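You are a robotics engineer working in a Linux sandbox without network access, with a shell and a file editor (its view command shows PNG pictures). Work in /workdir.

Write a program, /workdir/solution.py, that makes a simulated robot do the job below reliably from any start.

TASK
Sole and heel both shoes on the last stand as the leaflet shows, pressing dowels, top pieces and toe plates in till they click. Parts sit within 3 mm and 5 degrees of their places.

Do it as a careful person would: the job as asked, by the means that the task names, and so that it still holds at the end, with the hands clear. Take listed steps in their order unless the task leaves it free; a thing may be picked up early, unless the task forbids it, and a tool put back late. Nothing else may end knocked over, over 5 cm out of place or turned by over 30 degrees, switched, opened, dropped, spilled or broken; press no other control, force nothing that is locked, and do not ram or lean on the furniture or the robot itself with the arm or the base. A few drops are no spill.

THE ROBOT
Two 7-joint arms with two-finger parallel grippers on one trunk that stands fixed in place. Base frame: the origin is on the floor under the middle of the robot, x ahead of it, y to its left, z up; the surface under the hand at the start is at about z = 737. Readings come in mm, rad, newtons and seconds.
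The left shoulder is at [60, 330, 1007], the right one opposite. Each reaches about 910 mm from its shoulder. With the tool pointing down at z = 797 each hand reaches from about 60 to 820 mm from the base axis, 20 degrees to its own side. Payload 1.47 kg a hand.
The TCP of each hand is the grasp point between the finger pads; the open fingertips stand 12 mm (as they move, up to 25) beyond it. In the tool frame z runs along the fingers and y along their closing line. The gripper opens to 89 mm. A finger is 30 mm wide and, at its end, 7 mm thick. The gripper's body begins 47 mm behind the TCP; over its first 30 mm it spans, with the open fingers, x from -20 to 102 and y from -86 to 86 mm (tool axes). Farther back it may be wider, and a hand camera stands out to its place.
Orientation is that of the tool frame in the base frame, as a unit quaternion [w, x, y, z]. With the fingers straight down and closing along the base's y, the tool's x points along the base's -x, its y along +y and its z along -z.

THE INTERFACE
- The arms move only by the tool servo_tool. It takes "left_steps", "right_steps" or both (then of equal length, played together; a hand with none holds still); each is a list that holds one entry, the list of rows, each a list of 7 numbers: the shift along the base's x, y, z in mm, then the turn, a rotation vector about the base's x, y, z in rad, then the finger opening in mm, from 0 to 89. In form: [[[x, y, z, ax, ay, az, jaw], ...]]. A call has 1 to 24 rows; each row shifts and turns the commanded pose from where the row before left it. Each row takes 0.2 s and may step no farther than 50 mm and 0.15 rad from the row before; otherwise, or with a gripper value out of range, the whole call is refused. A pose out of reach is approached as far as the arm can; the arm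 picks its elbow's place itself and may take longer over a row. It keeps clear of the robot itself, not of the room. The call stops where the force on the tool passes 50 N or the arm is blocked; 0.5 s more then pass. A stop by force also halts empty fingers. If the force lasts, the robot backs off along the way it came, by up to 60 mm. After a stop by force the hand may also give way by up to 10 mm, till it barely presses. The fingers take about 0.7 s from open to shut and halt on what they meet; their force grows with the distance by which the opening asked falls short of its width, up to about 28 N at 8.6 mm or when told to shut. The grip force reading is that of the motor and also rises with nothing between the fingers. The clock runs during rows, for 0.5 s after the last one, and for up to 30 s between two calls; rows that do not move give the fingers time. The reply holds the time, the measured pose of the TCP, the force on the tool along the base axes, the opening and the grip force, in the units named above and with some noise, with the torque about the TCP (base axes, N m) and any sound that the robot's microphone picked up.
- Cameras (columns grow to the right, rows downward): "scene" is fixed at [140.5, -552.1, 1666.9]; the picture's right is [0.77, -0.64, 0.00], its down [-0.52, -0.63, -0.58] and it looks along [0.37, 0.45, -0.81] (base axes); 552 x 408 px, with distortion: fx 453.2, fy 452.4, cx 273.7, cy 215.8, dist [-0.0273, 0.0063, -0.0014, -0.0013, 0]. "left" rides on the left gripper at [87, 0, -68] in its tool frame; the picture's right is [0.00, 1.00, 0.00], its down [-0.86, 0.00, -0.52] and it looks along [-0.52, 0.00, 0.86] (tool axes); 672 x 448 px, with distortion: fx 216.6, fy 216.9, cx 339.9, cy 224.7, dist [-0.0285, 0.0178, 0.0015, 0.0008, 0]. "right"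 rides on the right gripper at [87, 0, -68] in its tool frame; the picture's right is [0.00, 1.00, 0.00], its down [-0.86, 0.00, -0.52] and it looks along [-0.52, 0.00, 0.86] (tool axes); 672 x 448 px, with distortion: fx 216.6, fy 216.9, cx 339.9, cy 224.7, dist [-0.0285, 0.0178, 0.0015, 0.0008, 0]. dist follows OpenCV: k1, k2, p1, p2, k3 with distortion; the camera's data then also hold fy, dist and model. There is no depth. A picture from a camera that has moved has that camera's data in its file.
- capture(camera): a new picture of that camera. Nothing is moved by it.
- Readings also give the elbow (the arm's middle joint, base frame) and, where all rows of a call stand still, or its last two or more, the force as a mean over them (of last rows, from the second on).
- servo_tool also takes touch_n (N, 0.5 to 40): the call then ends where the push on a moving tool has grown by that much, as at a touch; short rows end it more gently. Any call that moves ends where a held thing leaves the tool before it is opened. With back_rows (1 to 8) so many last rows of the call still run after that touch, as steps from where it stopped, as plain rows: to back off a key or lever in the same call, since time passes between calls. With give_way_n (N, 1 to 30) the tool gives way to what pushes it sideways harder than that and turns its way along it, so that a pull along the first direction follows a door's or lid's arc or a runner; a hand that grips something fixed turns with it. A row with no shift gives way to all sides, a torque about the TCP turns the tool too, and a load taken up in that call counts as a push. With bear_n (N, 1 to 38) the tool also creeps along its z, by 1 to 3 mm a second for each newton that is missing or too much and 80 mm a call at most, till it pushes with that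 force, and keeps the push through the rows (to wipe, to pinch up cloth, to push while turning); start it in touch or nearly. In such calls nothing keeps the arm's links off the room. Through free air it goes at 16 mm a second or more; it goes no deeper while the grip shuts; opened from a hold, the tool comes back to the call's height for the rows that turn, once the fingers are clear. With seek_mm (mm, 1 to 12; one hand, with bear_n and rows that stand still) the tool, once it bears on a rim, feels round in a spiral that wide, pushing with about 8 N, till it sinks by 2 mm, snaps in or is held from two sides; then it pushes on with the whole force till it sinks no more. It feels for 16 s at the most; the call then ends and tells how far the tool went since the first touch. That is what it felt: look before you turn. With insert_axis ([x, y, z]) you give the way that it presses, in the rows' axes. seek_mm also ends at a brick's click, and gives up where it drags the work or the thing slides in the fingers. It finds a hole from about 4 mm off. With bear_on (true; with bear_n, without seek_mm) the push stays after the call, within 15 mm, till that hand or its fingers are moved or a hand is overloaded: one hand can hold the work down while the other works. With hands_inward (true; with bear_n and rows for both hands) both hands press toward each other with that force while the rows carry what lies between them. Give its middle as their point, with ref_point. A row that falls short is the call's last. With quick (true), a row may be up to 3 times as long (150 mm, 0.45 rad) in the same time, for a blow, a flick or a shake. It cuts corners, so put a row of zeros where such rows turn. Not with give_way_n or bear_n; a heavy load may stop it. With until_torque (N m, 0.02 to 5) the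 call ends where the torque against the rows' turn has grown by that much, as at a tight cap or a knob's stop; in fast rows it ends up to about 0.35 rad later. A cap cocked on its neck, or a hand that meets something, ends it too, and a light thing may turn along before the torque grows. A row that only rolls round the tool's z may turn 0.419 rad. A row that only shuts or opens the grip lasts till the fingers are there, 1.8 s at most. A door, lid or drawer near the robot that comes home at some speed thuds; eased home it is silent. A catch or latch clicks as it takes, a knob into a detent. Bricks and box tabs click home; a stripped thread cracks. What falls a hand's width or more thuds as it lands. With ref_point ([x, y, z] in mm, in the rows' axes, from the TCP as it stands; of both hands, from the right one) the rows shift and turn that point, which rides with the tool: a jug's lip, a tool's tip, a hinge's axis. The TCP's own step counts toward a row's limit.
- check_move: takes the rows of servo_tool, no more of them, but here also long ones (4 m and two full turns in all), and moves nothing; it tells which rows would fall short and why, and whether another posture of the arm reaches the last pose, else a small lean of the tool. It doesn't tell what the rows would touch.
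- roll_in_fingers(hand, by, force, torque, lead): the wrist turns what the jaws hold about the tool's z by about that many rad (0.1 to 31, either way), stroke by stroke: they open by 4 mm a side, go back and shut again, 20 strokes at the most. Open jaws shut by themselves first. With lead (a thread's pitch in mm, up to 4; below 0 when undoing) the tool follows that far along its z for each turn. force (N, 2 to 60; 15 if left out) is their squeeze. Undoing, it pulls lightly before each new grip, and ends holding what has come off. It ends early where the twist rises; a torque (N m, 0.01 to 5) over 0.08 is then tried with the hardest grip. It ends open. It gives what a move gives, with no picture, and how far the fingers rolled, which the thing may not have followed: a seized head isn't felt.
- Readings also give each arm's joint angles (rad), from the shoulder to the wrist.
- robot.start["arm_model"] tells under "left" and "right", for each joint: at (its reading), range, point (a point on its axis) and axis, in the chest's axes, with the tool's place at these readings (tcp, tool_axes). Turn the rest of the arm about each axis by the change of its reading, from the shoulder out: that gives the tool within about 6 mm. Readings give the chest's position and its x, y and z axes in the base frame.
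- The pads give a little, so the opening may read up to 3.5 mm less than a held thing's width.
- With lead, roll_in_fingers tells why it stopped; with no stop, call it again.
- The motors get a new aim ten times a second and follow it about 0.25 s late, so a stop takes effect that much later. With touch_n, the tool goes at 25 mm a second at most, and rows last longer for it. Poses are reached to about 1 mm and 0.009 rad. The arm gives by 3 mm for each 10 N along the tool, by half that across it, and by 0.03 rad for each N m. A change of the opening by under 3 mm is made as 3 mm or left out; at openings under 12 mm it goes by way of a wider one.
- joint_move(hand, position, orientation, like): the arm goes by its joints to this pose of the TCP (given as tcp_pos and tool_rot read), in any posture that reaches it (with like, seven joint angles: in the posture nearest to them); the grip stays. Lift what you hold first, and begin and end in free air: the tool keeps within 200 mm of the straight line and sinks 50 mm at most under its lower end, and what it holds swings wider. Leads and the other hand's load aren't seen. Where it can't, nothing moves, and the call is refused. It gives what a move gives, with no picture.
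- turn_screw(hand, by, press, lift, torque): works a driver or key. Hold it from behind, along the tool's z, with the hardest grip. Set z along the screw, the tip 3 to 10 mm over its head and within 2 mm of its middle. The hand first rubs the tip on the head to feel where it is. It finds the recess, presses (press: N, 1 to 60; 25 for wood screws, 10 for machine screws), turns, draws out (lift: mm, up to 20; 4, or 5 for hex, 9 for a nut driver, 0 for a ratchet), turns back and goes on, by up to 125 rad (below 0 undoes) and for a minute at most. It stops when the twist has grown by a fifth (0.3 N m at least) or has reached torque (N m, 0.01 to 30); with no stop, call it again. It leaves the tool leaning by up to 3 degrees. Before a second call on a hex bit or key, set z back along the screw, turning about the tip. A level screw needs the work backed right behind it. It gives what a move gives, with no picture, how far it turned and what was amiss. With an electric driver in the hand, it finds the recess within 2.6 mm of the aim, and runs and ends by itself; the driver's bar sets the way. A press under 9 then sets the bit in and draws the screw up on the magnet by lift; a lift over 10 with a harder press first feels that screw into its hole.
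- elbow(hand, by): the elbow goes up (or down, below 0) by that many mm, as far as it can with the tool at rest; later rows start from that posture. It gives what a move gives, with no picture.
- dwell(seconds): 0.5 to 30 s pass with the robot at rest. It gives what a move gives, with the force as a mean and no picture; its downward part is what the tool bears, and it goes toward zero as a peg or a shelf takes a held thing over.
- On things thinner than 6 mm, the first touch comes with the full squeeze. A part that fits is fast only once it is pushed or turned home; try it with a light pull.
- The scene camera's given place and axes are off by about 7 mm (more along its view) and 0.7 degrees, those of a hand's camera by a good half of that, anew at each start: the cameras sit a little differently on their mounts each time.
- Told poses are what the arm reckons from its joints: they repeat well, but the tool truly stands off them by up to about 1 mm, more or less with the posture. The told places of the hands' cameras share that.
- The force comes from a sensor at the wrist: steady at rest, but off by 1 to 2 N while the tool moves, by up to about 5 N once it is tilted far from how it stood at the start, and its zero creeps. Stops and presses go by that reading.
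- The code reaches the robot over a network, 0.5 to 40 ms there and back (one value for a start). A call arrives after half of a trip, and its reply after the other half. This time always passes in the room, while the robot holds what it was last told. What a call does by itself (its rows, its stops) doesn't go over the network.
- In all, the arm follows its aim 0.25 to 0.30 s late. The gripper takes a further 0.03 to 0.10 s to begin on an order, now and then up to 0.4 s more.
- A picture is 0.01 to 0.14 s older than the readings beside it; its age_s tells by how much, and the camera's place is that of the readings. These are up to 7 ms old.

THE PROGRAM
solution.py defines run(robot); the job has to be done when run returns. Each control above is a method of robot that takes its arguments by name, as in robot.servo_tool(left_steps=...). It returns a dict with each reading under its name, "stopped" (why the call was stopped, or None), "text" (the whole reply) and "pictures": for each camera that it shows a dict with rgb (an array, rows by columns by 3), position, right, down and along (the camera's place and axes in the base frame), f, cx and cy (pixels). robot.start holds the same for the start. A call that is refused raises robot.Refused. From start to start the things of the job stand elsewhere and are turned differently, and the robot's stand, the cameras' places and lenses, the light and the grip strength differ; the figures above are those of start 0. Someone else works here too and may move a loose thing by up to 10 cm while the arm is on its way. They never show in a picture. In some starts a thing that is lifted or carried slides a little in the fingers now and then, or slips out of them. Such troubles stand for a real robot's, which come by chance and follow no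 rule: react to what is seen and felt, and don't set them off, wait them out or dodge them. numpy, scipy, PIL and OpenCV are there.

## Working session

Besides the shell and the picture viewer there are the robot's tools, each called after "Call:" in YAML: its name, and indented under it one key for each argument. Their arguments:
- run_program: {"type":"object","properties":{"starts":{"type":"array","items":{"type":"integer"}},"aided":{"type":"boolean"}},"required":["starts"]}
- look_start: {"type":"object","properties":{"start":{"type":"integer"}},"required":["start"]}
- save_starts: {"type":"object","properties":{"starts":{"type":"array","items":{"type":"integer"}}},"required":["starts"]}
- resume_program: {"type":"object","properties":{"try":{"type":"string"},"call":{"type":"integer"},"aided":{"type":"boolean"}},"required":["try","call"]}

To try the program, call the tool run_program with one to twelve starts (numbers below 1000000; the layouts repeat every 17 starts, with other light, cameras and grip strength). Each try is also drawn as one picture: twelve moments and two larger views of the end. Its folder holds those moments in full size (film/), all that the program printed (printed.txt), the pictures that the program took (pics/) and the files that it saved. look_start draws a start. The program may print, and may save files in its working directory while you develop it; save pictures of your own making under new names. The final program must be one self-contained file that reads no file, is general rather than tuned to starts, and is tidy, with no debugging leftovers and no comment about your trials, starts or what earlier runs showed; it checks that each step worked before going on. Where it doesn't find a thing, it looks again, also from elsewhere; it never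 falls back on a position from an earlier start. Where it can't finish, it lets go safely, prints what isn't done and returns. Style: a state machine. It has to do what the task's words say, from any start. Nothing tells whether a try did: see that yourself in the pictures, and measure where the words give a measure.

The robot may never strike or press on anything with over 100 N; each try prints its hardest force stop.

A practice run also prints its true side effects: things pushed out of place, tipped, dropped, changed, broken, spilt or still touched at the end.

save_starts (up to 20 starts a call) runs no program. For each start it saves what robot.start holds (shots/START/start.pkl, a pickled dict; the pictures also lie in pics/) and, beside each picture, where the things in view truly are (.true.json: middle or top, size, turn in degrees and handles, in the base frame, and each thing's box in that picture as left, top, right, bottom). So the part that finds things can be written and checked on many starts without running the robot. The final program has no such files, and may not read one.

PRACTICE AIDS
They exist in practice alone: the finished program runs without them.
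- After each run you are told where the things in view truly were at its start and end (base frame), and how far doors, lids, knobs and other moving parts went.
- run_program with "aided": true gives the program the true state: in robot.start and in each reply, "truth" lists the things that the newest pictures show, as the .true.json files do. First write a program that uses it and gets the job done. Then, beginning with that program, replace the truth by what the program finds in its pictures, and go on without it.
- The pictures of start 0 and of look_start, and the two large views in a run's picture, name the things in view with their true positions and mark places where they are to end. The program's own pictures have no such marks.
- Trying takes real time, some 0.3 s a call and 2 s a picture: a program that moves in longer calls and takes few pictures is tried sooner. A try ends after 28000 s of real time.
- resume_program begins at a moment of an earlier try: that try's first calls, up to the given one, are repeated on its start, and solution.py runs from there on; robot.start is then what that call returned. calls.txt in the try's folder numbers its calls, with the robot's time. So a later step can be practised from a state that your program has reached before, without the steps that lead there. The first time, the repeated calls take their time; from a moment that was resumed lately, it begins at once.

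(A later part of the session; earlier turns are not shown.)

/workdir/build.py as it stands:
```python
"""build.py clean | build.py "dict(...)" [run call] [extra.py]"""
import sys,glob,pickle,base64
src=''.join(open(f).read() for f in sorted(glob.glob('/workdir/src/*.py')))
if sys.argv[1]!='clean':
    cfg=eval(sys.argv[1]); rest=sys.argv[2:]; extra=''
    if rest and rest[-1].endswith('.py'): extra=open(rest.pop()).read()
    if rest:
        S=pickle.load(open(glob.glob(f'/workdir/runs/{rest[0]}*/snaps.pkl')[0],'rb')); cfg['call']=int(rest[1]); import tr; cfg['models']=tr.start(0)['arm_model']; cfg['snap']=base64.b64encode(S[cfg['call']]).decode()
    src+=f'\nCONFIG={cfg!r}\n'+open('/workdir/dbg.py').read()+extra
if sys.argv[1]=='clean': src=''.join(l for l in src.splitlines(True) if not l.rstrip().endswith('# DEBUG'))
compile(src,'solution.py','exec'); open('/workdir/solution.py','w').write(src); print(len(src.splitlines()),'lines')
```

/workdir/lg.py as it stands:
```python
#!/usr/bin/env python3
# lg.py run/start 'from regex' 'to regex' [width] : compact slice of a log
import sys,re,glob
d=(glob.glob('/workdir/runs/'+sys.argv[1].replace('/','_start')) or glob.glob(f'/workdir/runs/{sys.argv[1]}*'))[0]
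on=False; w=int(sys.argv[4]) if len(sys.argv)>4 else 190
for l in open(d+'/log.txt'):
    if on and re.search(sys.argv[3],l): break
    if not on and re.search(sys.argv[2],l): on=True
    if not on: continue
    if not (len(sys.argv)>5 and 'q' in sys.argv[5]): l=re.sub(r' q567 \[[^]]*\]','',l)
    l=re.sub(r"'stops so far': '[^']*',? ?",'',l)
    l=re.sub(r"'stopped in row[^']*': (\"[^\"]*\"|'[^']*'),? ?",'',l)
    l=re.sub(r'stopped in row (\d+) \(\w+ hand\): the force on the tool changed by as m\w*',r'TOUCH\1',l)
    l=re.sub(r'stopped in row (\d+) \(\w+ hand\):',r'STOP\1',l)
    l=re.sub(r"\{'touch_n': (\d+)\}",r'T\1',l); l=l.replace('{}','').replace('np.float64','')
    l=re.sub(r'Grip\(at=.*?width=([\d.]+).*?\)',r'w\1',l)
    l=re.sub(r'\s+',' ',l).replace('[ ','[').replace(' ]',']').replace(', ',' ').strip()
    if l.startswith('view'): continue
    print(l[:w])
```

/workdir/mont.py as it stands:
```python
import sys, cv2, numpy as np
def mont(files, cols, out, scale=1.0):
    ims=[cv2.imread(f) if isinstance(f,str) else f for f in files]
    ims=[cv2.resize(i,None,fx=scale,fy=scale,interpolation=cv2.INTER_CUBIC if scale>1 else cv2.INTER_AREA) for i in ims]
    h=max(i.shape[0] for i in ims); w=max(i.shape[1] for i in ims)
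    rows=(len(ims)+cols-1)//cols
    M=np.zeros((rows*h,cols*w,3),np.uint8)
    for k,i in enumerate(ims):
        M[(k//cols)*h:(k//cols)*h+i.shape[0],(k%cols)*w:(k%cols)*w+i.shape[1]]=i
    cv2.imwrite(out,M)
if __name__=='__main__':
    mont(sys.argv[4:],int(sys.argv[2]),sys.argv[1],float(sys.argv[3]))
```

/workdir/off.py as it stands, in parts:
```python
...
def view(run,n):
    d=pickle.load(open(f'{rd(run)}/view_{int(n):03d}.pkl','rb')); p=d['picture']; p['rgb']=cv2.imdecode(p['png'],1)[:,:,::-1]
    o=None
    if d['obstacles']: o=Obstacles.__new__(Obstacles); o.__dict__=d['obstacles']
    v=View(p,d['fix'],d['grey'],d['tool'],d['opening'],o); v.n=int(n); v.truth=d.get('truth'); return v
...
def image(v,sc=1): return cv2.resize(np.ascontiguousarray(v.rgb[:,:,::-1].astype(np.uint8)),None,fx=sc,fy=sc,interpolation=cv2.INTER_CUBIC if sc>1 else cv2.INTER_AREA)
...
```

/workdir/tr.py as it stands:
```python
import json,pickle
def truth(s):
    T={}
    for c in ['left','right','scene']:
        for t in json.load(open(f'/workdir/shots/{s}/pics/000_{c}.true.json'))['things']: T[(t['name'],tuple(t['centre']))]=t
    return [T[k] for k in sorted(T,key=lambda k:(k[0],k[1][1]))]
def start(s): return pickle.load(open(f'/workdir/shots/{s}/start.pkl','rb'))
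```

```bash
cd /workdir && for s in 51 55 59 61; do ./sm.py 051/$s -a 170 | sed -n '1p;12,21p'; done; sed -n 292,335p src/f_job.py
```

```text
# 051_start51 L0 calls 564 pics 94 real 1152 steps 20
  10 dark lift R #300: | sh 0.4 | seen 0.9 [-0.1 0.4 0.0] [-0.1 0.0 -0.0] | before 0.6
  11 dark lift L #324: | tight | sh -0.1 | seen 0.9 [-0.1 -0.1 0.1] [0.0 -0.0 -0.0] | before 0.1
  12 pale lift L #346: | sh 0.6 | seen 0.91 [-0.1 -0.3 0.6] [0.2 -0.0 0.0] | before -0.0
  13 pale lift R #368: | sh 0.8 | seen 0.94 [0.2 0.6 0.7] [-0.1 0.0 -0.2] | before 0.8
  14 dark lift R #394: | sh 0.5 | seen 0.86 [0.2 0.3 0.2] [-0.3 0.0 -0.5] | before 0.5
  15 dark lift L #416: | sh 0.4 | seen 0.86 [0.2 -0.1 0.4] [0.0 0.0 0.3] | before -0.3
  16 top piece L #438: | sh 1.2 | seen 0.92 [-0.0 0.0 1.2] [-0.0 0.0 0.3] | before 1.2 | pressed 1 38 -0.7
  17 top piece R #462: | sh 2.5 | seen 0.88 [-0.1 -0.0 0.9] [-0.1 -0.0 0.4] | before 1.6 | pressed 1 26 -1.0
  18 toe plate R #491: | HOLD l 101 21 (0, 0, 0, 0) | sh 1.5 | seen 0.95 [-0.0 -0.2 3.0] [0. -0.0 0.4] | before 1.4 | pressed 1 26 -0.0
  19 toe plate L #519: | HOLD r 155 40 (0, 0, -56, 0) | sh 2.3 | seen 0.91 [0.7 0.1 2.3] [-0.0 0. -0.2] | before 1.6 | pressed 1 26 -0.9
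# 051_start55 L4 calls 567 pics 100 real 1236 steps 20
  10 dark lift R #289: | sh 0.7 | seen 0.91 [0.3 0.3 0.1] [-0.1 0.0 -0.3] | before 0.3
  11 dark lift L #307: | tight | sh 0.4 | seen 0.83 [-0.2 0.4 -0.5] [0.0 0.0 0.1] | before -0.3
  12 pale lift L #326: | sh 1.0 | seen 0.91 [0.3 -0.5 0.9] [0.2 -0.0 0.0] | before -0.2
  13 pale lift R #348: | sh 1.0 | seen 0.94 [0.5 0.2 0.5] [-0.2 -0.0 0.1] | before 0.6
  14 dark lift R #372: | sh 0.4 | seen 0.9 [0.1 0.1 0.0] [-0.1 0.1 -0.1] | before 0.6
  15 dark lift L #392: | sh 0.1 | seen 0.89 [-0.2 -0.1 -0.1] [-0.0 0.0 0.3] | before -0.1
  16 top piece L #411: | sh 2.0 | seen 0.89 [-0.0 0.5 1.0] [-0.0 0.0 0.4] | before 1.1 | pressed 1 38 -0.8
  17 top piece R #435: | sh 0.5 | seen 0.94 [0.2 -0.4 0.6] [-0.0 0.0 -0.1] | before 1.7 | pressed 1 38 -0.3
  18 toe plate R #459: | Setback: the toe plate is not where it was | SEARCH | HOLD l 130 40 (0, 180, 0, 0) | sh 2.0 | seen 0.89 [0.8 -1.0 1.2] [0. 0.1 0.2] | before 0.9 | pre
  19 toe plate L #500: | HOLD r 193 40 (1, 180, 40, 0) via set down | SEARCH | HOLD l 96 40 (0, 0, -32, 0) | sh 1.5 | seen 0.89 [0.5 0.8 2.1] [0.0 0. 0.1] | before 1.0 | press
# 051_start59 L8 calls 564 pics 104 real 1325 steps 20
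  10 dark lift R #312: | slid [0.3 -4.3 -3.1] [0.2 0.3 -0.3] | sh 0.2 | seen 0.88 [0.3 0.5 -0.0] [-0.1 -0.0 -0.2] | before 0.4
  11 dark lift L #332: | tight | wiggle 3.2 | sh 3.1 | seen 0.89 [-0.1 -0.0 -0.1] [0.0 0.0 0.0] | before 0.3
  12 pale lift L #355: | sh 0.6 | seen 0.92 [-0.3 -0.5 0.5] [0.2 -0.0 0.2] | before 0.2
  13 pale lift R #377: | sh 0.6 | seen 0.94 [0.4 0.7 0.2] [-0.2 -0.0 -0.4] | before 0.2
  14 dark lift R #406: | sh 0.2 | seen 0.87 [0.2 -0.0 -0.0] [-0.2 0.0 -0.3] | before 0.2
  15 dark lift L #425: | sh 0.4 | seen 0.85 [0.2 -0.0 0.0] [-0.0 -0.0 -0.0] | before 0.4
  16 top piece L #448: | sh 2.8 | seen 0.7 [-0.2 2.4 1.0] [-0.0 -0.1 3.7] | before 2.8 | pressed 1 14 0.0
  17 top piece R #470: | sh 0.9 | seen 0.93 [0.1 -0.3 0.4] [-0.2 -0.0 -0.1] | before 1.4 | pressed 1 26 0.1
  18 toe plate R #493: | SEARCH | HOLD l 126 40 (0, 0, -8, 0) | sh 1.5 | seen 0.96 [0.2 -0.5 2.1] [-0.0 0.0 -0.6] | before 1.3 | pressed 1 26 -0.6
  19 toe plate L #525: | HOLD r 188 21 (0, 180, -48, -7) | drawn 4.8 | wiggle 4.8 | sh 4.9 | seen 0.92 [0.7 0.1 2.3] [-0.0 0.0 -1.4] | before 1.5 | pressed 1 38 -1.6
# 051_start61 L10 calls 666 pics 124 real 1440 steps 20
  10 dark lift R #310: | sh 0.9 | seen 0.87 [-0.2 -0.1 -0.2] [-0.1 -0.0 -0.4] | before 0.6
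  11 dark lift L #332: | tight | sh 0.5 | seen 0.86 [-0.1 0.3 -0.4] [0.0 -0.0 -0.3] | before 1.0
  12 pale lift L #352: | SEARCH | tight | sh 0.3 | seen 0.91 [0.1 -0.0 -0.] [0.1 -0.0 0.0] | before 0.5
  13 pale lift R #396: | sh 0.7 | seen 0.93 [-0.1 0.4 0.4] [-0.2 0. -0.0] | before 0.9
  14 dark lift R #420: | sh 0.6 | seen 0.89 [0.4 -0.1 -0.5] [-0.0 0.0 -0.3] | before 0.6
  15 dark lift L #441: | slid [0.1 -0.0 -1.5] [0.0 0.2 0.1] | sh -0.6 | seen 0.91 [0.1 -0.0 -0.5] [0.0 -0. -0.2] | before 0.6
  16 top piece L #468: | sh 1.2 | seen 0.93 [-0.5 0.1 0.3] [0.0 -0.0 -0.2] | before 1.8 | pressed 1 26 0.1
  17 top piece R #490: | sh 1.1 | seen 0.93 [0.5 -0.1 0.6] [-0.1 0. -0.1] | before 1.6 | pressed 1 26 0.0
  18 toe plate R #514: | SEARCHx11 | HOLD l 160 40 (0, 0, -48, 0) | tight | tight | sh 2.8 | seen 0.9 [0.1 -0.2 3.4] [0.0 -0.0 -0.6] | before 2.2 | pressed 1 26 0.3
  19 toe plate L #608: | HOLD r 140 40 (0, 0, -8, 0) via set down | SEARCH | sh 2.9 | seen 0.93 [-0.5 -0.4 3.2] [0.0 -0.0 -1.9] | before 2.5 | pressed 1 26 0.5
            self.travel(arm.within_reach(shifted(tool, point - apply(tool, (10, 0, 125)))))
            view = arm.look()
            seen = fit(STAND, [view], stand, [15, 15, 15, 1, 1, 3], 16)
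            seen = fit(STAND, [view], seen.pose, [15, 15, 15, 1, 1, 3], 5)
            if seen.quality > 0.7:
                sightings.append((view, find_edges(view, STAND, seen.pose, 2)))
        if len(sightings) < 3:
            raise Setback("the shoes are not seen well enough")
        arm.fix, stand = calibrate(sightings, arm.fix, stand, None)
        self.bench.stand = stand
        arm.jaw = 0.0
        touch = frame(*apply(shoe_on(stand, arm.side), (15, 0, tip_reach(0))), bearing) @ DOWN
        self.travel(shifted(touch, 9 * UP))
        touched = arm.move([shifted(touch, -8 * UP)], step=1.2, touch_n=3)
        felt = arm.tool[2, 3] - tip_reach(0)
        arm.draw_back(40)
        if not touched:
            raise Setback("the shoe is not felt where it is seen")
        arm.fix, arm.stand = calibrate(sightings, arm.fix, stand, felt)
        self.bench.stand = min((other.stand for other in self.arms.values() if other.stand is not None),
                               key=lambda pose: pose[2, 3])
        self.unsurveyed.append(arm.side)
        return self.find

    def survey(self):
        """Find the leaflet, the mat and the parts on one side of the bench."""
        side, bench = self.unsurveyed.pop(), self.bench
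        self.use(self.arms[side])
        point = apply(bench.stand, (120, -MIRROR[side] * 290, RAIL_HEIGHT - SHOE_HEIGHT))
        views = self.scan(point, 310)
        if views:
            bench.note_leaflet(views)
            bench.note_parts({shape for shape, _ in mat_places(side)} - {DOWEL}, views, point, 330)
            bench.note_mat(side)
            bench.note_parts([DOWEL, TOE_PLATE], views, point, 330)
        return self.find

    def find(self):
        if self.unsurveyed:
            return self.survey
        if any(arm.stand is None for arm in self.arms.values()):
            return self.calibrate
        if self.step.shape in self.missing() and self.next_lookout():
            return self.search
```

```bash
cd /workdir && ./lg.py 051/59 '== align \[16\]' '== find \[17' 170 2>/dev/null | head -30; ./sm.py 051/59 -a 170 | sed -n 6,11p; grep -A2 -n '== inspect \[16\]\|== inspect \[19\]\|== inspect \[15\]' runs/051_start59/log.txt | cut -c1-100; grep -n '^ *view' runs/051_start59/log.txt | tail -3
```

```text
== align [16] top piece left call 456 real 1006
fit top piece v[87] q0.90 s0.67 [499.82 127.37 907.12] yaw 5.2 tilt 0.2 d [0.02 -0.21 -0.27] [-0.11 0.01 -0.21]
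fit top piece v[87] q0.88 s0.68 [499.8 127.57 906.75] yaw 5.4 tilt 0.2 d [-0.01 0.02 0.36] [-0.3 -0. -0.02]
fit top piece v[87] q0.87 s0.68 [499.79 127.59 906.71] yaw 5.4 tilt 0.2 d [-0.01 0.04 2.32] [-0.26 0. -0.02]
fit top piece v[87] q0.87 s0.68 [499.79 127.6 906.68] yaw 5.5 tilt 0.2 d [-0.01 0.06 4.29] [-0.25 0. 0.]
fit top piece v[87] q0.88 s0.68 [499.77 127.69 906.67] yaw 5.5 tilt 0.3 d [-0.04 0.14 -0.73] [-0.4 0.03 0.01]
fit top piece v[87] q0.90 s0.69 [499.85 128.09 906.21] yaw 5.6 tilt 0.2 d [0.02 0.59 1.76] [0.01 0.29 0.17]
fit top piece v[87] q0.89 s0.68 [499.84 128.05 906.26] yaw 5.6 tilt 0.2 d [0.5 -4.43 0.8] [-0.04 0.26 0.14]
fit top piece v[87] q0.82 s0.68 [500.34 121.94 908.27] yaw 6.5 tilt 6.1 d [-0.14 0.08 2.59] [5.65 2. 1.03]
fit sole v[87] q0.90 s0.63 [499.95 129.58 859.72] yaw 5.5 tilt 0.1 d [0.24 1.22 -0.03] [-0.07 0. -0.01]
fit sole v[87] q0.29 s0.62 [500.62 128.01 859.58] yaw 3.9 tilt 0.0 d [0.92 -0.57 -0.12] [-0. -0.02 -0.13]
fit sole v[87] q0.60 s0.67 [499.84 127.85 858.53] yaw 6.9 tilt 0.1 d [0.16 -0.63 -1.37] [-0.09 0.08 -0.08]
== insert [16] top piece left call 457 real 1007
#458 t913 l 5 [0.49 2.02 -13.37] j52 T6 -> [513.3 131.3 907.8] F [0.0 -0.3 -0.1] o 63.7 g 28.2 E-0/2/445
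#459 t914 l 3 [0.35 0.05 0.03] j52 T6 -> [514.0 131.4 908.5] F [0.1 -0.3 -0.1] o 63.7 g 28.3 E-0/1/446
#460 t915 l 3 [-0.07 -0.01 -0.39] j52 T6 -> [513.9 131.8 907.2] F [0.3 -0.1 -0.3] o 63.7 g 28.5 E-0/2/446
#461 t916 l 3 [-0.01 -0.25 0.39] j52 T6 -> [513.9 131.2 908.4] F [0.1 -0.3 -0.3] o 63.7 g 27.7 E-0/2/445
#462 t918 l 3 [-0.01 0.11 -0.33] j52 T6 -> [514.2 131.4 907.3] F [0.3 -0.1 -0.2] o 63.7 g 28.3 E-0/2/446
#463 t919 l 8 [0. 0. -7.5] j52 T4 -> [513.9 130.6 903.7] F [-0.1 -1.3 -0.4] o 63.7 g 27.9 E-0/2/445 TOUCH6
>>> short top piece 2.8
== release [16] top piece left call 463 real 1016
#464 t922 l 8 [0. 0. 0.] j77 -> [514.3 131.4 903.9] F [0.1 0.0 0.0] o 77.2 g 0.1 E-0/2/445
#465 t923 l 4 [0. 0. 22.] j77 -> [514.2 131.2 926.7] F [0.2 -0.2 -0.3] o 77.2 g 0.1 E-0/1/453
== inspect [16] top piece left call 465 real 1020
fit top piece v[88] q0.70 s1.00 [499.72 130.95 887.66] yaw 9.3 tilt 0.2 d [-0.33 2.25 0.97] [-0.08 -0.18 3.81]
fit sole v[88] q0.91 s0.66 [499.84 129.34 859.63] yaw 5.6 tilt 0.1 d [0.12 1.13 -0.13] [-0.07 0. 0.07]
fit sole v[88] q0.35 s0.62 [500.11 131.93 859.88] yaw 2.7 tilt 0.1 d [0.55 1.17 -0.01] [-0.01 0.08 -1.36]
fit sole v[88] q0.60 s0.67 [499.61 127.93 858.48] yaw 6.9 tilt 0.1 d [-0.06 -0.63 -1.5] [-0.07 0.13 -0.12]
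>>> seen 0.7 [-0.23 2.47 1.07] [-0.08 -0.18 3.72]
== press [16] top piece left call 466 real 1020
  4 dowel R #145: | sh 5.3 | before 5.7 | pressed 1 26 -0.7
  5 dowel R #166: | Setback: the held thing left the tool; the commanded pose is now the m | SEARCHx4 | sh 4.6 | before 5.8 | pressed 1 26 -1.3
  6 dowel L #221: | wiggle 8.6 | sh 6.1 | before 6.1 | pressed 1 38 -0.3
  7 dowel L #252: | sh 5.0 | before 5.5 | pressed 1 26 -1.3
  8 sole L #271: | HOLD l 137 77 (0, 0, -8, -7) | slid [-0.1 0.1 -0.1] [0.3 0.1 -0.4] | sh 0.7 | seen 0.94 [-0.2 1.0 0.2] [0. 0.1 0.1] | before -0.3
  9 sole R #291: | slid [-0.0 0.0 0.0] [0.3 -0.2 -0.5] | sh 1.1 | seen 0.92 [-0.1 -0.1 0.1] [-0.0 -0. -0.1] | before 0.4
997:== inspect [15] dark lift left call 444 real 978
998-   view 84 left
999-  fit dark lift v[84] q0.85 s1.00 [500.18 129.55 877.5 ] yaw 5.5 tilt 0.1 d [ 0.1  -0.32 -0.36] 
--
1051:== inspect [16] top piece left call 465 real 1020
1052-   view 88 left
1053-  fit top piece v[88] q0.70 s1.00 [499.72 130.95 887.66] yaw 9.3 tilt 0.2 d [-0.33  2.25  0.97]
--
1250:== inspect [19] toe plate left call 549 real 1289
1251-   #550 t1104 r 11 [-28.67 -26.56   9.5 ] j89  -> [677.9, 117.6, 937.6] F [-0.2, -0.4, -0.3] o 
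1252-   view 103 right
1223:   view 102 right
1252:   view 103 right
1254:   view 104 right
```

```bash
cd /workdir && cat > t75.py <<'E'
from off import *
ims=[]
for n in (84,87,88):
    v=view('051/59',n); im=image(v)[140:330,210:470]; im=cv2.resize(im,None,fx=2.5,fy=2.5,interpolation=cv2.INTER_CUBIC); im=np.uint8(255*(im/255.)**0.6); ims.append(im)
v=view('051/59',92); ims.append(cv2.resize(np.uint8(255*(image(v)/255.)**0.6),(650,475)))
mont(ims,2,'/workdir/v/a.png')
E
python3 t75.py; ./lg.py 051/59 '== press \[16\]' '== find \[17' 170 2>/dev/null | head -30
```

```text
== press [16] top piece left call 466 real 1020
#467 t925 l 5 [-0.42 -0.43 -1.61] j0 -> [514.0 131.4 925.2] F [0.2 -0.2 0.1] o 0.0 g 20.7 E-0/1/450
#468 t927 l 11 [-0.18 -0.5 -20.08] j0 T4 -> [514.2 131.3 913.9] F [-0.1 -0.3 1.0] o 0.0 g 20.5 E-0/1/446 TOUCH9
>>> before 2.8
#469 t930 l 10 [0. 0. 0.] j0 {'bear_n': 14 'give_way_n': 1} -> [514.6 130.3 911.1] F [-0.7 -0.5 13.5] o 0.0 g 22.3 E-0/2/445 {'heard': 'snap' }
>>> pressed 1 14 0.0
#470 t931 l 2 [3.2 -1.41 23.8] j0 -> [515.1 130.1 925.5] F [0.3 -0.3 0.3] o 0.0 g 20.7 E-0/1/454
== next_step [16] top piece left call 470 real 1035
```

View /workdir/v/a.png

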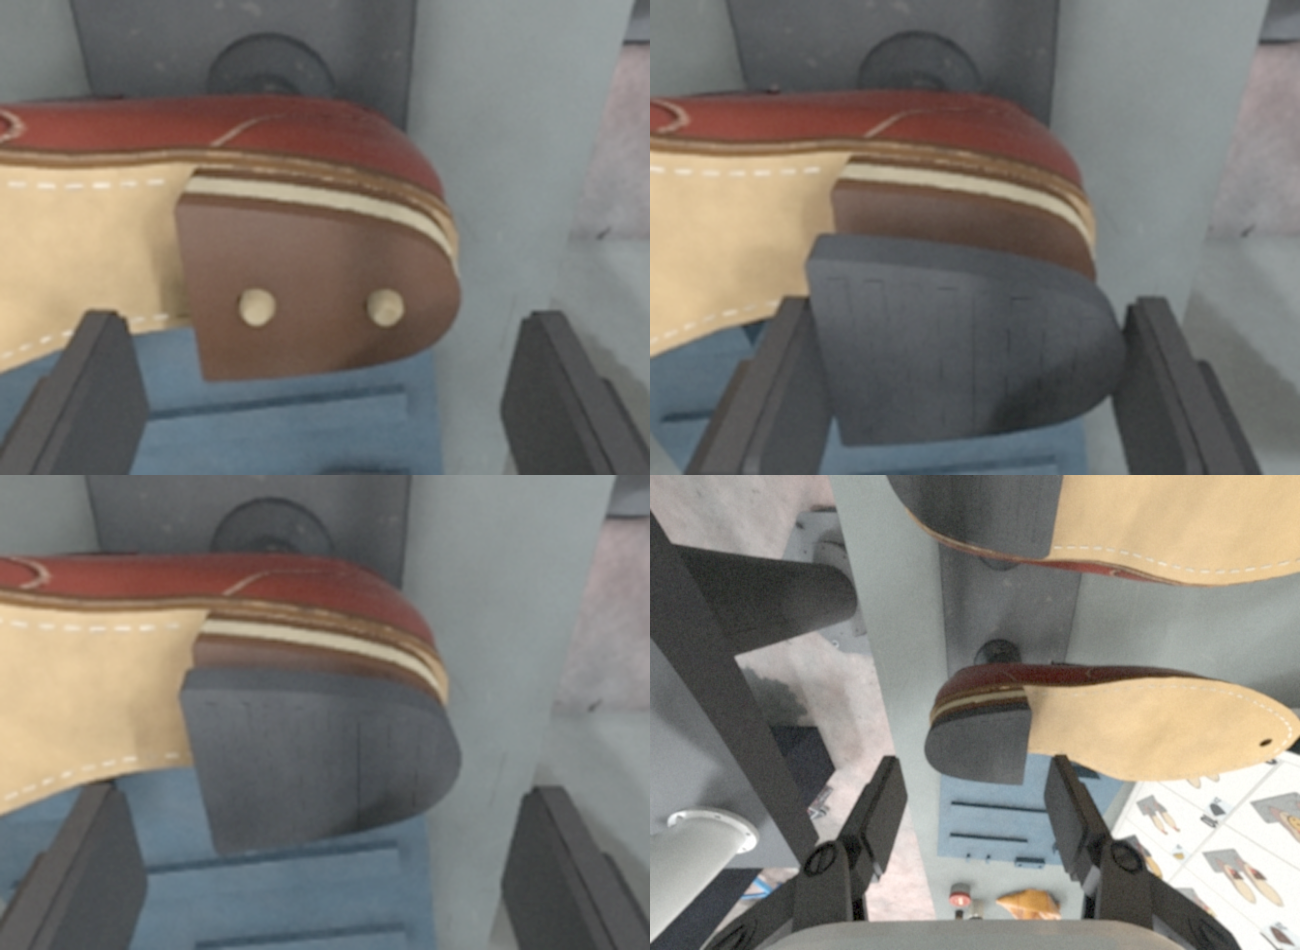

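```bash
cd /workdir && ls runs/051_start59/film runs/051_start59 | head -30; python3 - <<'E'
import cv2
im=cv2.imread('runs/051_start59/film.png')[600:]; cv2.imwrite('v/a.png',cv2.resize(im,None,fx=1.3,fy=1.3,interpolation=cv2.INTER_CUBIC))
E
grep -h -A12 '== inspect \[1[67]\]' runs/0{34,39,43,51}*/log.txt | grep '>>> seen' | sed 's/[][]/ /g' | awk '{d=sqrt($4*$4+$5*$5); y=$9<0?-$9:$9; if(d>1.0||y>1.2||$3<0.85) print}' ; grep -h 'short top piece' runs/0{34,39,43,51}*/log.txt | awk '{print int($NF*2)/2}' | sort -n | uniq -c
```

```text
runs/051_start59:
calls.txt
film
film.png
fits.pkl
log.txt
pics
printed.txt
snaps.pkl
solution.py
view_001.pkl
view_002.pkl
view_003.pkl
view_004.pkl
view_005.pkl
view_006.pkl
view_007.pkl
view_008.pkl
view_009.pkl
view_010.pkl
view_011.pkl
view_012.pkl
view_013.pkl
view_014.pkl
view_015.pkl
view_016.pkl
view_017.pkl
view_018.pkl
view_019.pkl
view_020.pkl
>>> seen 0.96  -0.4  -0.14  1.12   -0.07  0.03  1.45 
>>> seen 0.84   0.45 -0.18  1.42   -0.16 -0.41  0.56 
>>> seen 0.7  -0.21  0.14  1.34   -0.31 -0.24  0.26 
>>> seen 0.95  -0.46  0.3   1.01   -0.07  0.04 -1.64 
>>> seen 0.84   1.02 -1.52  1.02    0.15 -0.16  0.84 
>>> seen 0.95  -0.38  0.25  1.64   -0.17  0.15 -1.52 
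>>> seen 0.84  -0.16 -0.18  1.15   -0.08  0.02  0.56 
>>> seen 0.95  -0.58  0.33  1.04   -0.    0.04  1.61 
>>> seen 0.7  0.54 0.78 1.34   -0.02 -0.2  -1.59 
>>> seen 0.72  -0.56 -1.12  2.53    0.16 -0.24 -1.69 
>>> seen 0.76   0.03 -0.33  1.69    0.33 -0.29 -2.   
>>> seen 0.81  0.   0.11 0.77   -0.06 -0.11  1.33 
>>> seen 0.91  -0.75  0.42  1.04   -0.04  0.02 -1.25 
>>> seen 0.78  -0.09 -0.02  0.7     0.03 -0.    0.95 
>>> seen 0.95  -0.42 -0.08  0.82   -0.1   0.03  1.45 
>>> seen 0.9  -0.77 -0.09  0.91   -0.01 -0.   -1.7  
>>> seen 0.7  -0.23  2.47  1.07   -0.08 -0.18  3.72 
      1 -0.5
      3 0
     10 0.5
     32 1
     26 1.5
      6 2
      6 2.5
      1 3
```

View /workdir/v/a.png

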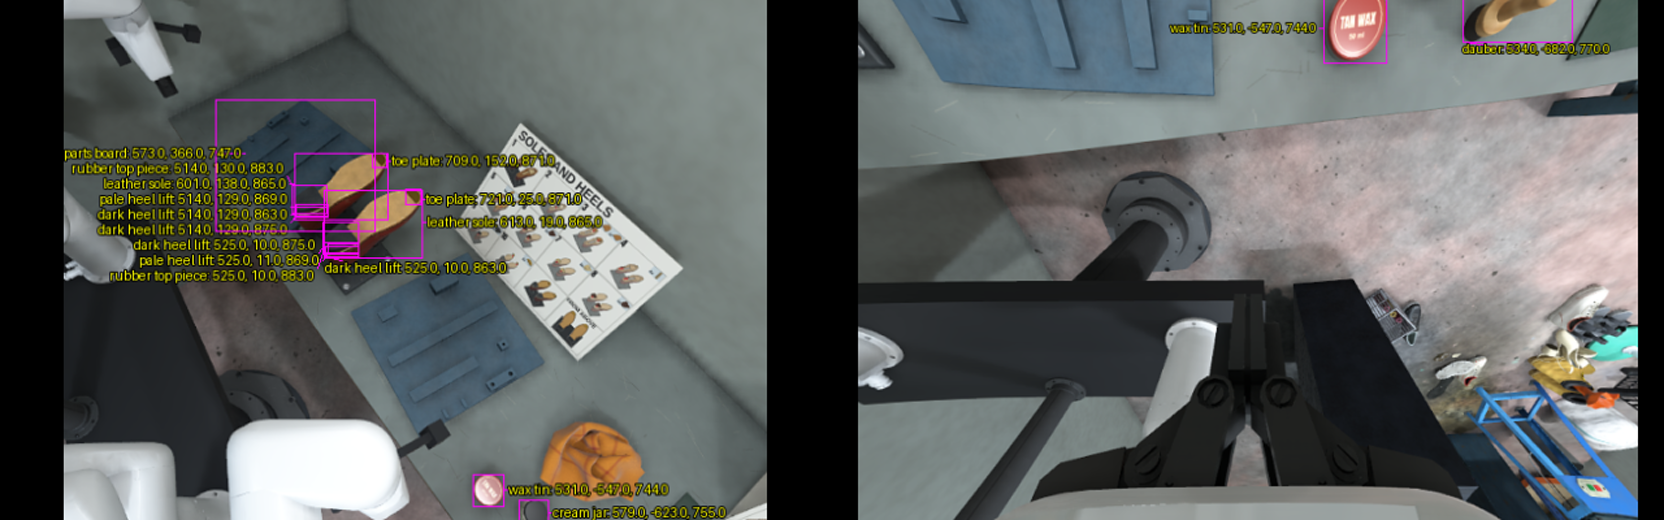

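```bash
cd /workdir && for r in 028 034 039 043 051; do ./ds.py $r 130 -a 2>/dev/null | awk '/^#/{h=$2; next} /SLIP|left|missed|notin|nogo/{print h, $0}'; done; for r in 028 034 039 043 051; do ./ds.py $r 400 -a 2>/dev/null; done | grep -o '![a-zA-Z]*' | sort | uniq -c
```

```text
028_start8   16 top piece L #418 !SLIP !notthere !notthere S2 S
028_start8   17 top piece R #472 !missed S !missed S
028_start9   9 sole R #250 !missed S
028_start10   0 shank R #0 !SLIP S
028_start10   11 dark lift L #325 !SLIP S
028_start11   4 dowel R #121 !SLIP S !SLIP S
028_start11   7 dowel L #228 !NOWAY S !missed S !missed S !missed S !missed S !missed S !missed S !missed S !missed S !noreach
028_start12   13 pale lift R #335 !SLIP S
028_start13   8 sole L #220 !missed S
028_start16   0 shank R #0 !SLIP S
034_start17   16 top piece L #436 !SLIP S
034_start22   11 dark lift L #318 !SLIP S
034_start28   5 dowel R #167 !SLIP S
034_start31   10 dark lift R #282 !SLIP S
034_start31   19 toe plate L #517 !MET !notthere S via-set S !notin
039_start33   19 toe plate L #522 !SLIP S
039_start34   2 cork filler L #102 !SLIP S
039_start35   18 toe plate R #475 !notround !missed S !notround !notround
039_start35   19 toe plate L #544 via-set S via-set S via-set S via-set S via-set S via-set S via-set S via… via-set S via-set !missed S via-set S
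039_start39   9 sole R #279 !SLIP S !NOWAY S !NOWAY S !NOWAY S2 !NOWAY S4 !NOWAY S2 !NOWAY S5 !notround !N…2 !NOWAY S4 !NOWAY S2 !NOWAY S3 !NOWAY
039_start40   9 sole R #257 !missed S
039_start40   19 toe plate L #539 via-set !SLIP S !NOWAY S !NOWAY S !NOWAY S12 !NOWAY S !NOWAY S3 !NOWAY S7…NOWAY S4 !NOWAY S7 !NOWAY S !NOWAY S S
043_start38   11 dark lift L #338 !missed S
043_start38   19 toe plate L #544 !notthere S via-set S via-set !notthere S via-set S !SLIP S via-set S
043_start41   17 top piece R #435 !SLIP S
043_start48   19 toe plate L #520 via-set !SLIP S via-set S
043_start50   11 dark lift L #302 !SLIP S
051_start53   17 top piece R #447 !SLIP S
051_start59   5 dowel R #166 !SLIP S3 S
051_start62   9 sole R #252 !missed S
051_start62   18 toe plate R #498 !SLIP S !SLIP S20 via-sli S3 via-set !notthere S via-set !lies via-set !n…-set S via-set !lies via-set S via-set
     18 !
      8 !BLOCKED
      9 !LEANT
      1 !MET
     55 !NOWAY
     23 !SLIP
      2 !askew
      3 !badly
      4 !lies
     17 !missed
     10 !noreach
     11 !nothome
      1 !notin
      5 !notround
     17 !notthere
```

```bash
cd /workdir && ./lg.py 051/62 '== approach \[9\]' '== search' 170 2>/dev/null | head -24; ./lg.py 039/40 '== grasp \[9\]' '== search' 170 2>/dev/null | head -12; python3 build.py "dict(cap=1300)"; cp -r src src_v10
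```

```text
== approach [9] sole right call 260 real 607
plan right cost 55 w54.5 (False 0 16 0) pick [379.09 -208.73 784.17] yaw -1.6 tilt 175.5 put [399.72 -87.86 895.51] yaw -3.4 tilt 175.5
#261 t532 r 15 [-31.24 178.67 -183.6] j62 -> [337.7 -261.4 842.3] F [-0.1 -0.2 -0.5] o 62.0 g 0.1 E-0/1/246
fit sole v[47] q0.95 s0.58 [316.97 -209.19 760.53] yaw -1.5 tilt 0.5 d [-0.11 0.78 -1.62] [-0.38 0.26 0.12]
#263 t535 r 7 [42.98 53.59 -40.07] j62 -> [381.0 -207.9 801.9] F [-0.5 -0.1 -0.1] o 62.0 g 0.0 E0/2/292
fit sole v[47 48] q0.98 s0.65 [316.87 -209.69 760.73] yaw -1.7 tilt 0.8 d [-0.12 -0.82 0.57] [-0.33 -0.2 -0.19]
fit sole v[47 48] q0.95 s0.65 [316.94 -209.81 760.84] yaw -1.6 tilt 0.1 d [0.08 -0.13 0.13] [-0.06 0.03 0.03]
== grasp [9] sole right call 264 real 612
#265 t536 r 6 [-2. -0.64 -18.93] j62 T5 -> [378.9 -209.0 783.7] F [0.0 -0.1 -0.2] o 62.0 g 0.1 E0/1/286
#266 t538 r 3 [-0.02 0.3 -0.36] j62 T5 -> [378.8 -209.2 782.6] F [-0.4 -0.1 -0.3] o 62.0 g 0.0 E0/1/286
#267 t539 r 3 [0.04 0.42 0.3] j62 T5 -> [378.8 -209.1 782.9] F [-0.4 0.0 -0.4] o 62.0 g 0.1 E0/0/286
#268 t540 r 3 [0.04 0.36 0.12] j62 T5 -> [378.8 -208.1 783.7] F [-0.4 -0.1 -0.5] o 62.0 g 0.1 E0/1/286
#269 t541 r 3 [0.04 -0.24 -0.36] j62 T5 -> [378.9 -208.2 783.7] F [-0.2 -0.1 -0.1] o 62.0 g 0.1 E-0/0/288
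#270 t543 r 7 [0. 0. 0.] j42 -> [378.7 -208.2 782.7] F [-0.3 0.0 0.0] o 52.8 g 26.7 E-0/1/288
#271 t545 r 5 [-0.17 0.3 29.59] j42 -> [378.0 -207.9 812.8] F [-0.5 -0.2 -0.3] o 42.0 g 0.0 E0/1/292 STOP5 the held thing left the tool; the comma
>>> Setback: the grip has missed
== recover [9] sole right call 271 real 623
#272 t547 r 7 [0. 0. 0.] j62 -> [378.2 -207.8 812.9] F [-0.3 -0.1 -0.3] o 62.4 g 0.0 E0/1/292
#273 t549 r 4 [0. 0. 21.6] j62 -> [377.8 -208.1 834.2] F [-0.5 0.0 -0.1] o 62.4 g 0.1 E1/3/297
== find [9] sole right call 273 real 625
== grasp [9] sole right call 263 real 582
#264 t514 r 6 [1.07 -0.74 -19.45] j62 T5 -> [620.8 -61.8 795.0] F [0.3 0.3 -0.2] o 62.0 g 0.0 E-0/1/534
#265 t515 r 3 [0.06 0.23 -0.22] j62 T5 -> [620.8 -61.7 795.0] F [0.6 0.4 0.1] o 62.0 g 0.1 E-0/1/534
#266 t517 r 5 [0. 0. 0.] j42 -> [620.9 -61.7 795.1] F [0.7 0.5 0.3] o 54.8 g 27.9 E-0/1/534
#267 t519 r 5 [0. -0.29 30.47] j42 -> [621.1 -61.7 825.5] F [0.0 0.2 0.0] o 42.0 g 0.0 E-1/2/536 STOP5 the held thing left the tool; the comma
>>> Setback: the grip has missed
== recover [9] sole right call 267 real 589
#268 t520 r 6 [0. 0. 0.] j62 -> [621.1 -61.7 825.2] F [0.0 0.3 -0.1] o 62.4 g 0.0 E-1/2/536
#269 t522 r 4 [0. 0. 21.6] j62 -> [621.0 -61.6 847.0] F [0.0 -0.1 0.1] o 62.4 g 0.2 E-1/2/539
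== find [9] sole right call 269 real 590
2389 lines
```

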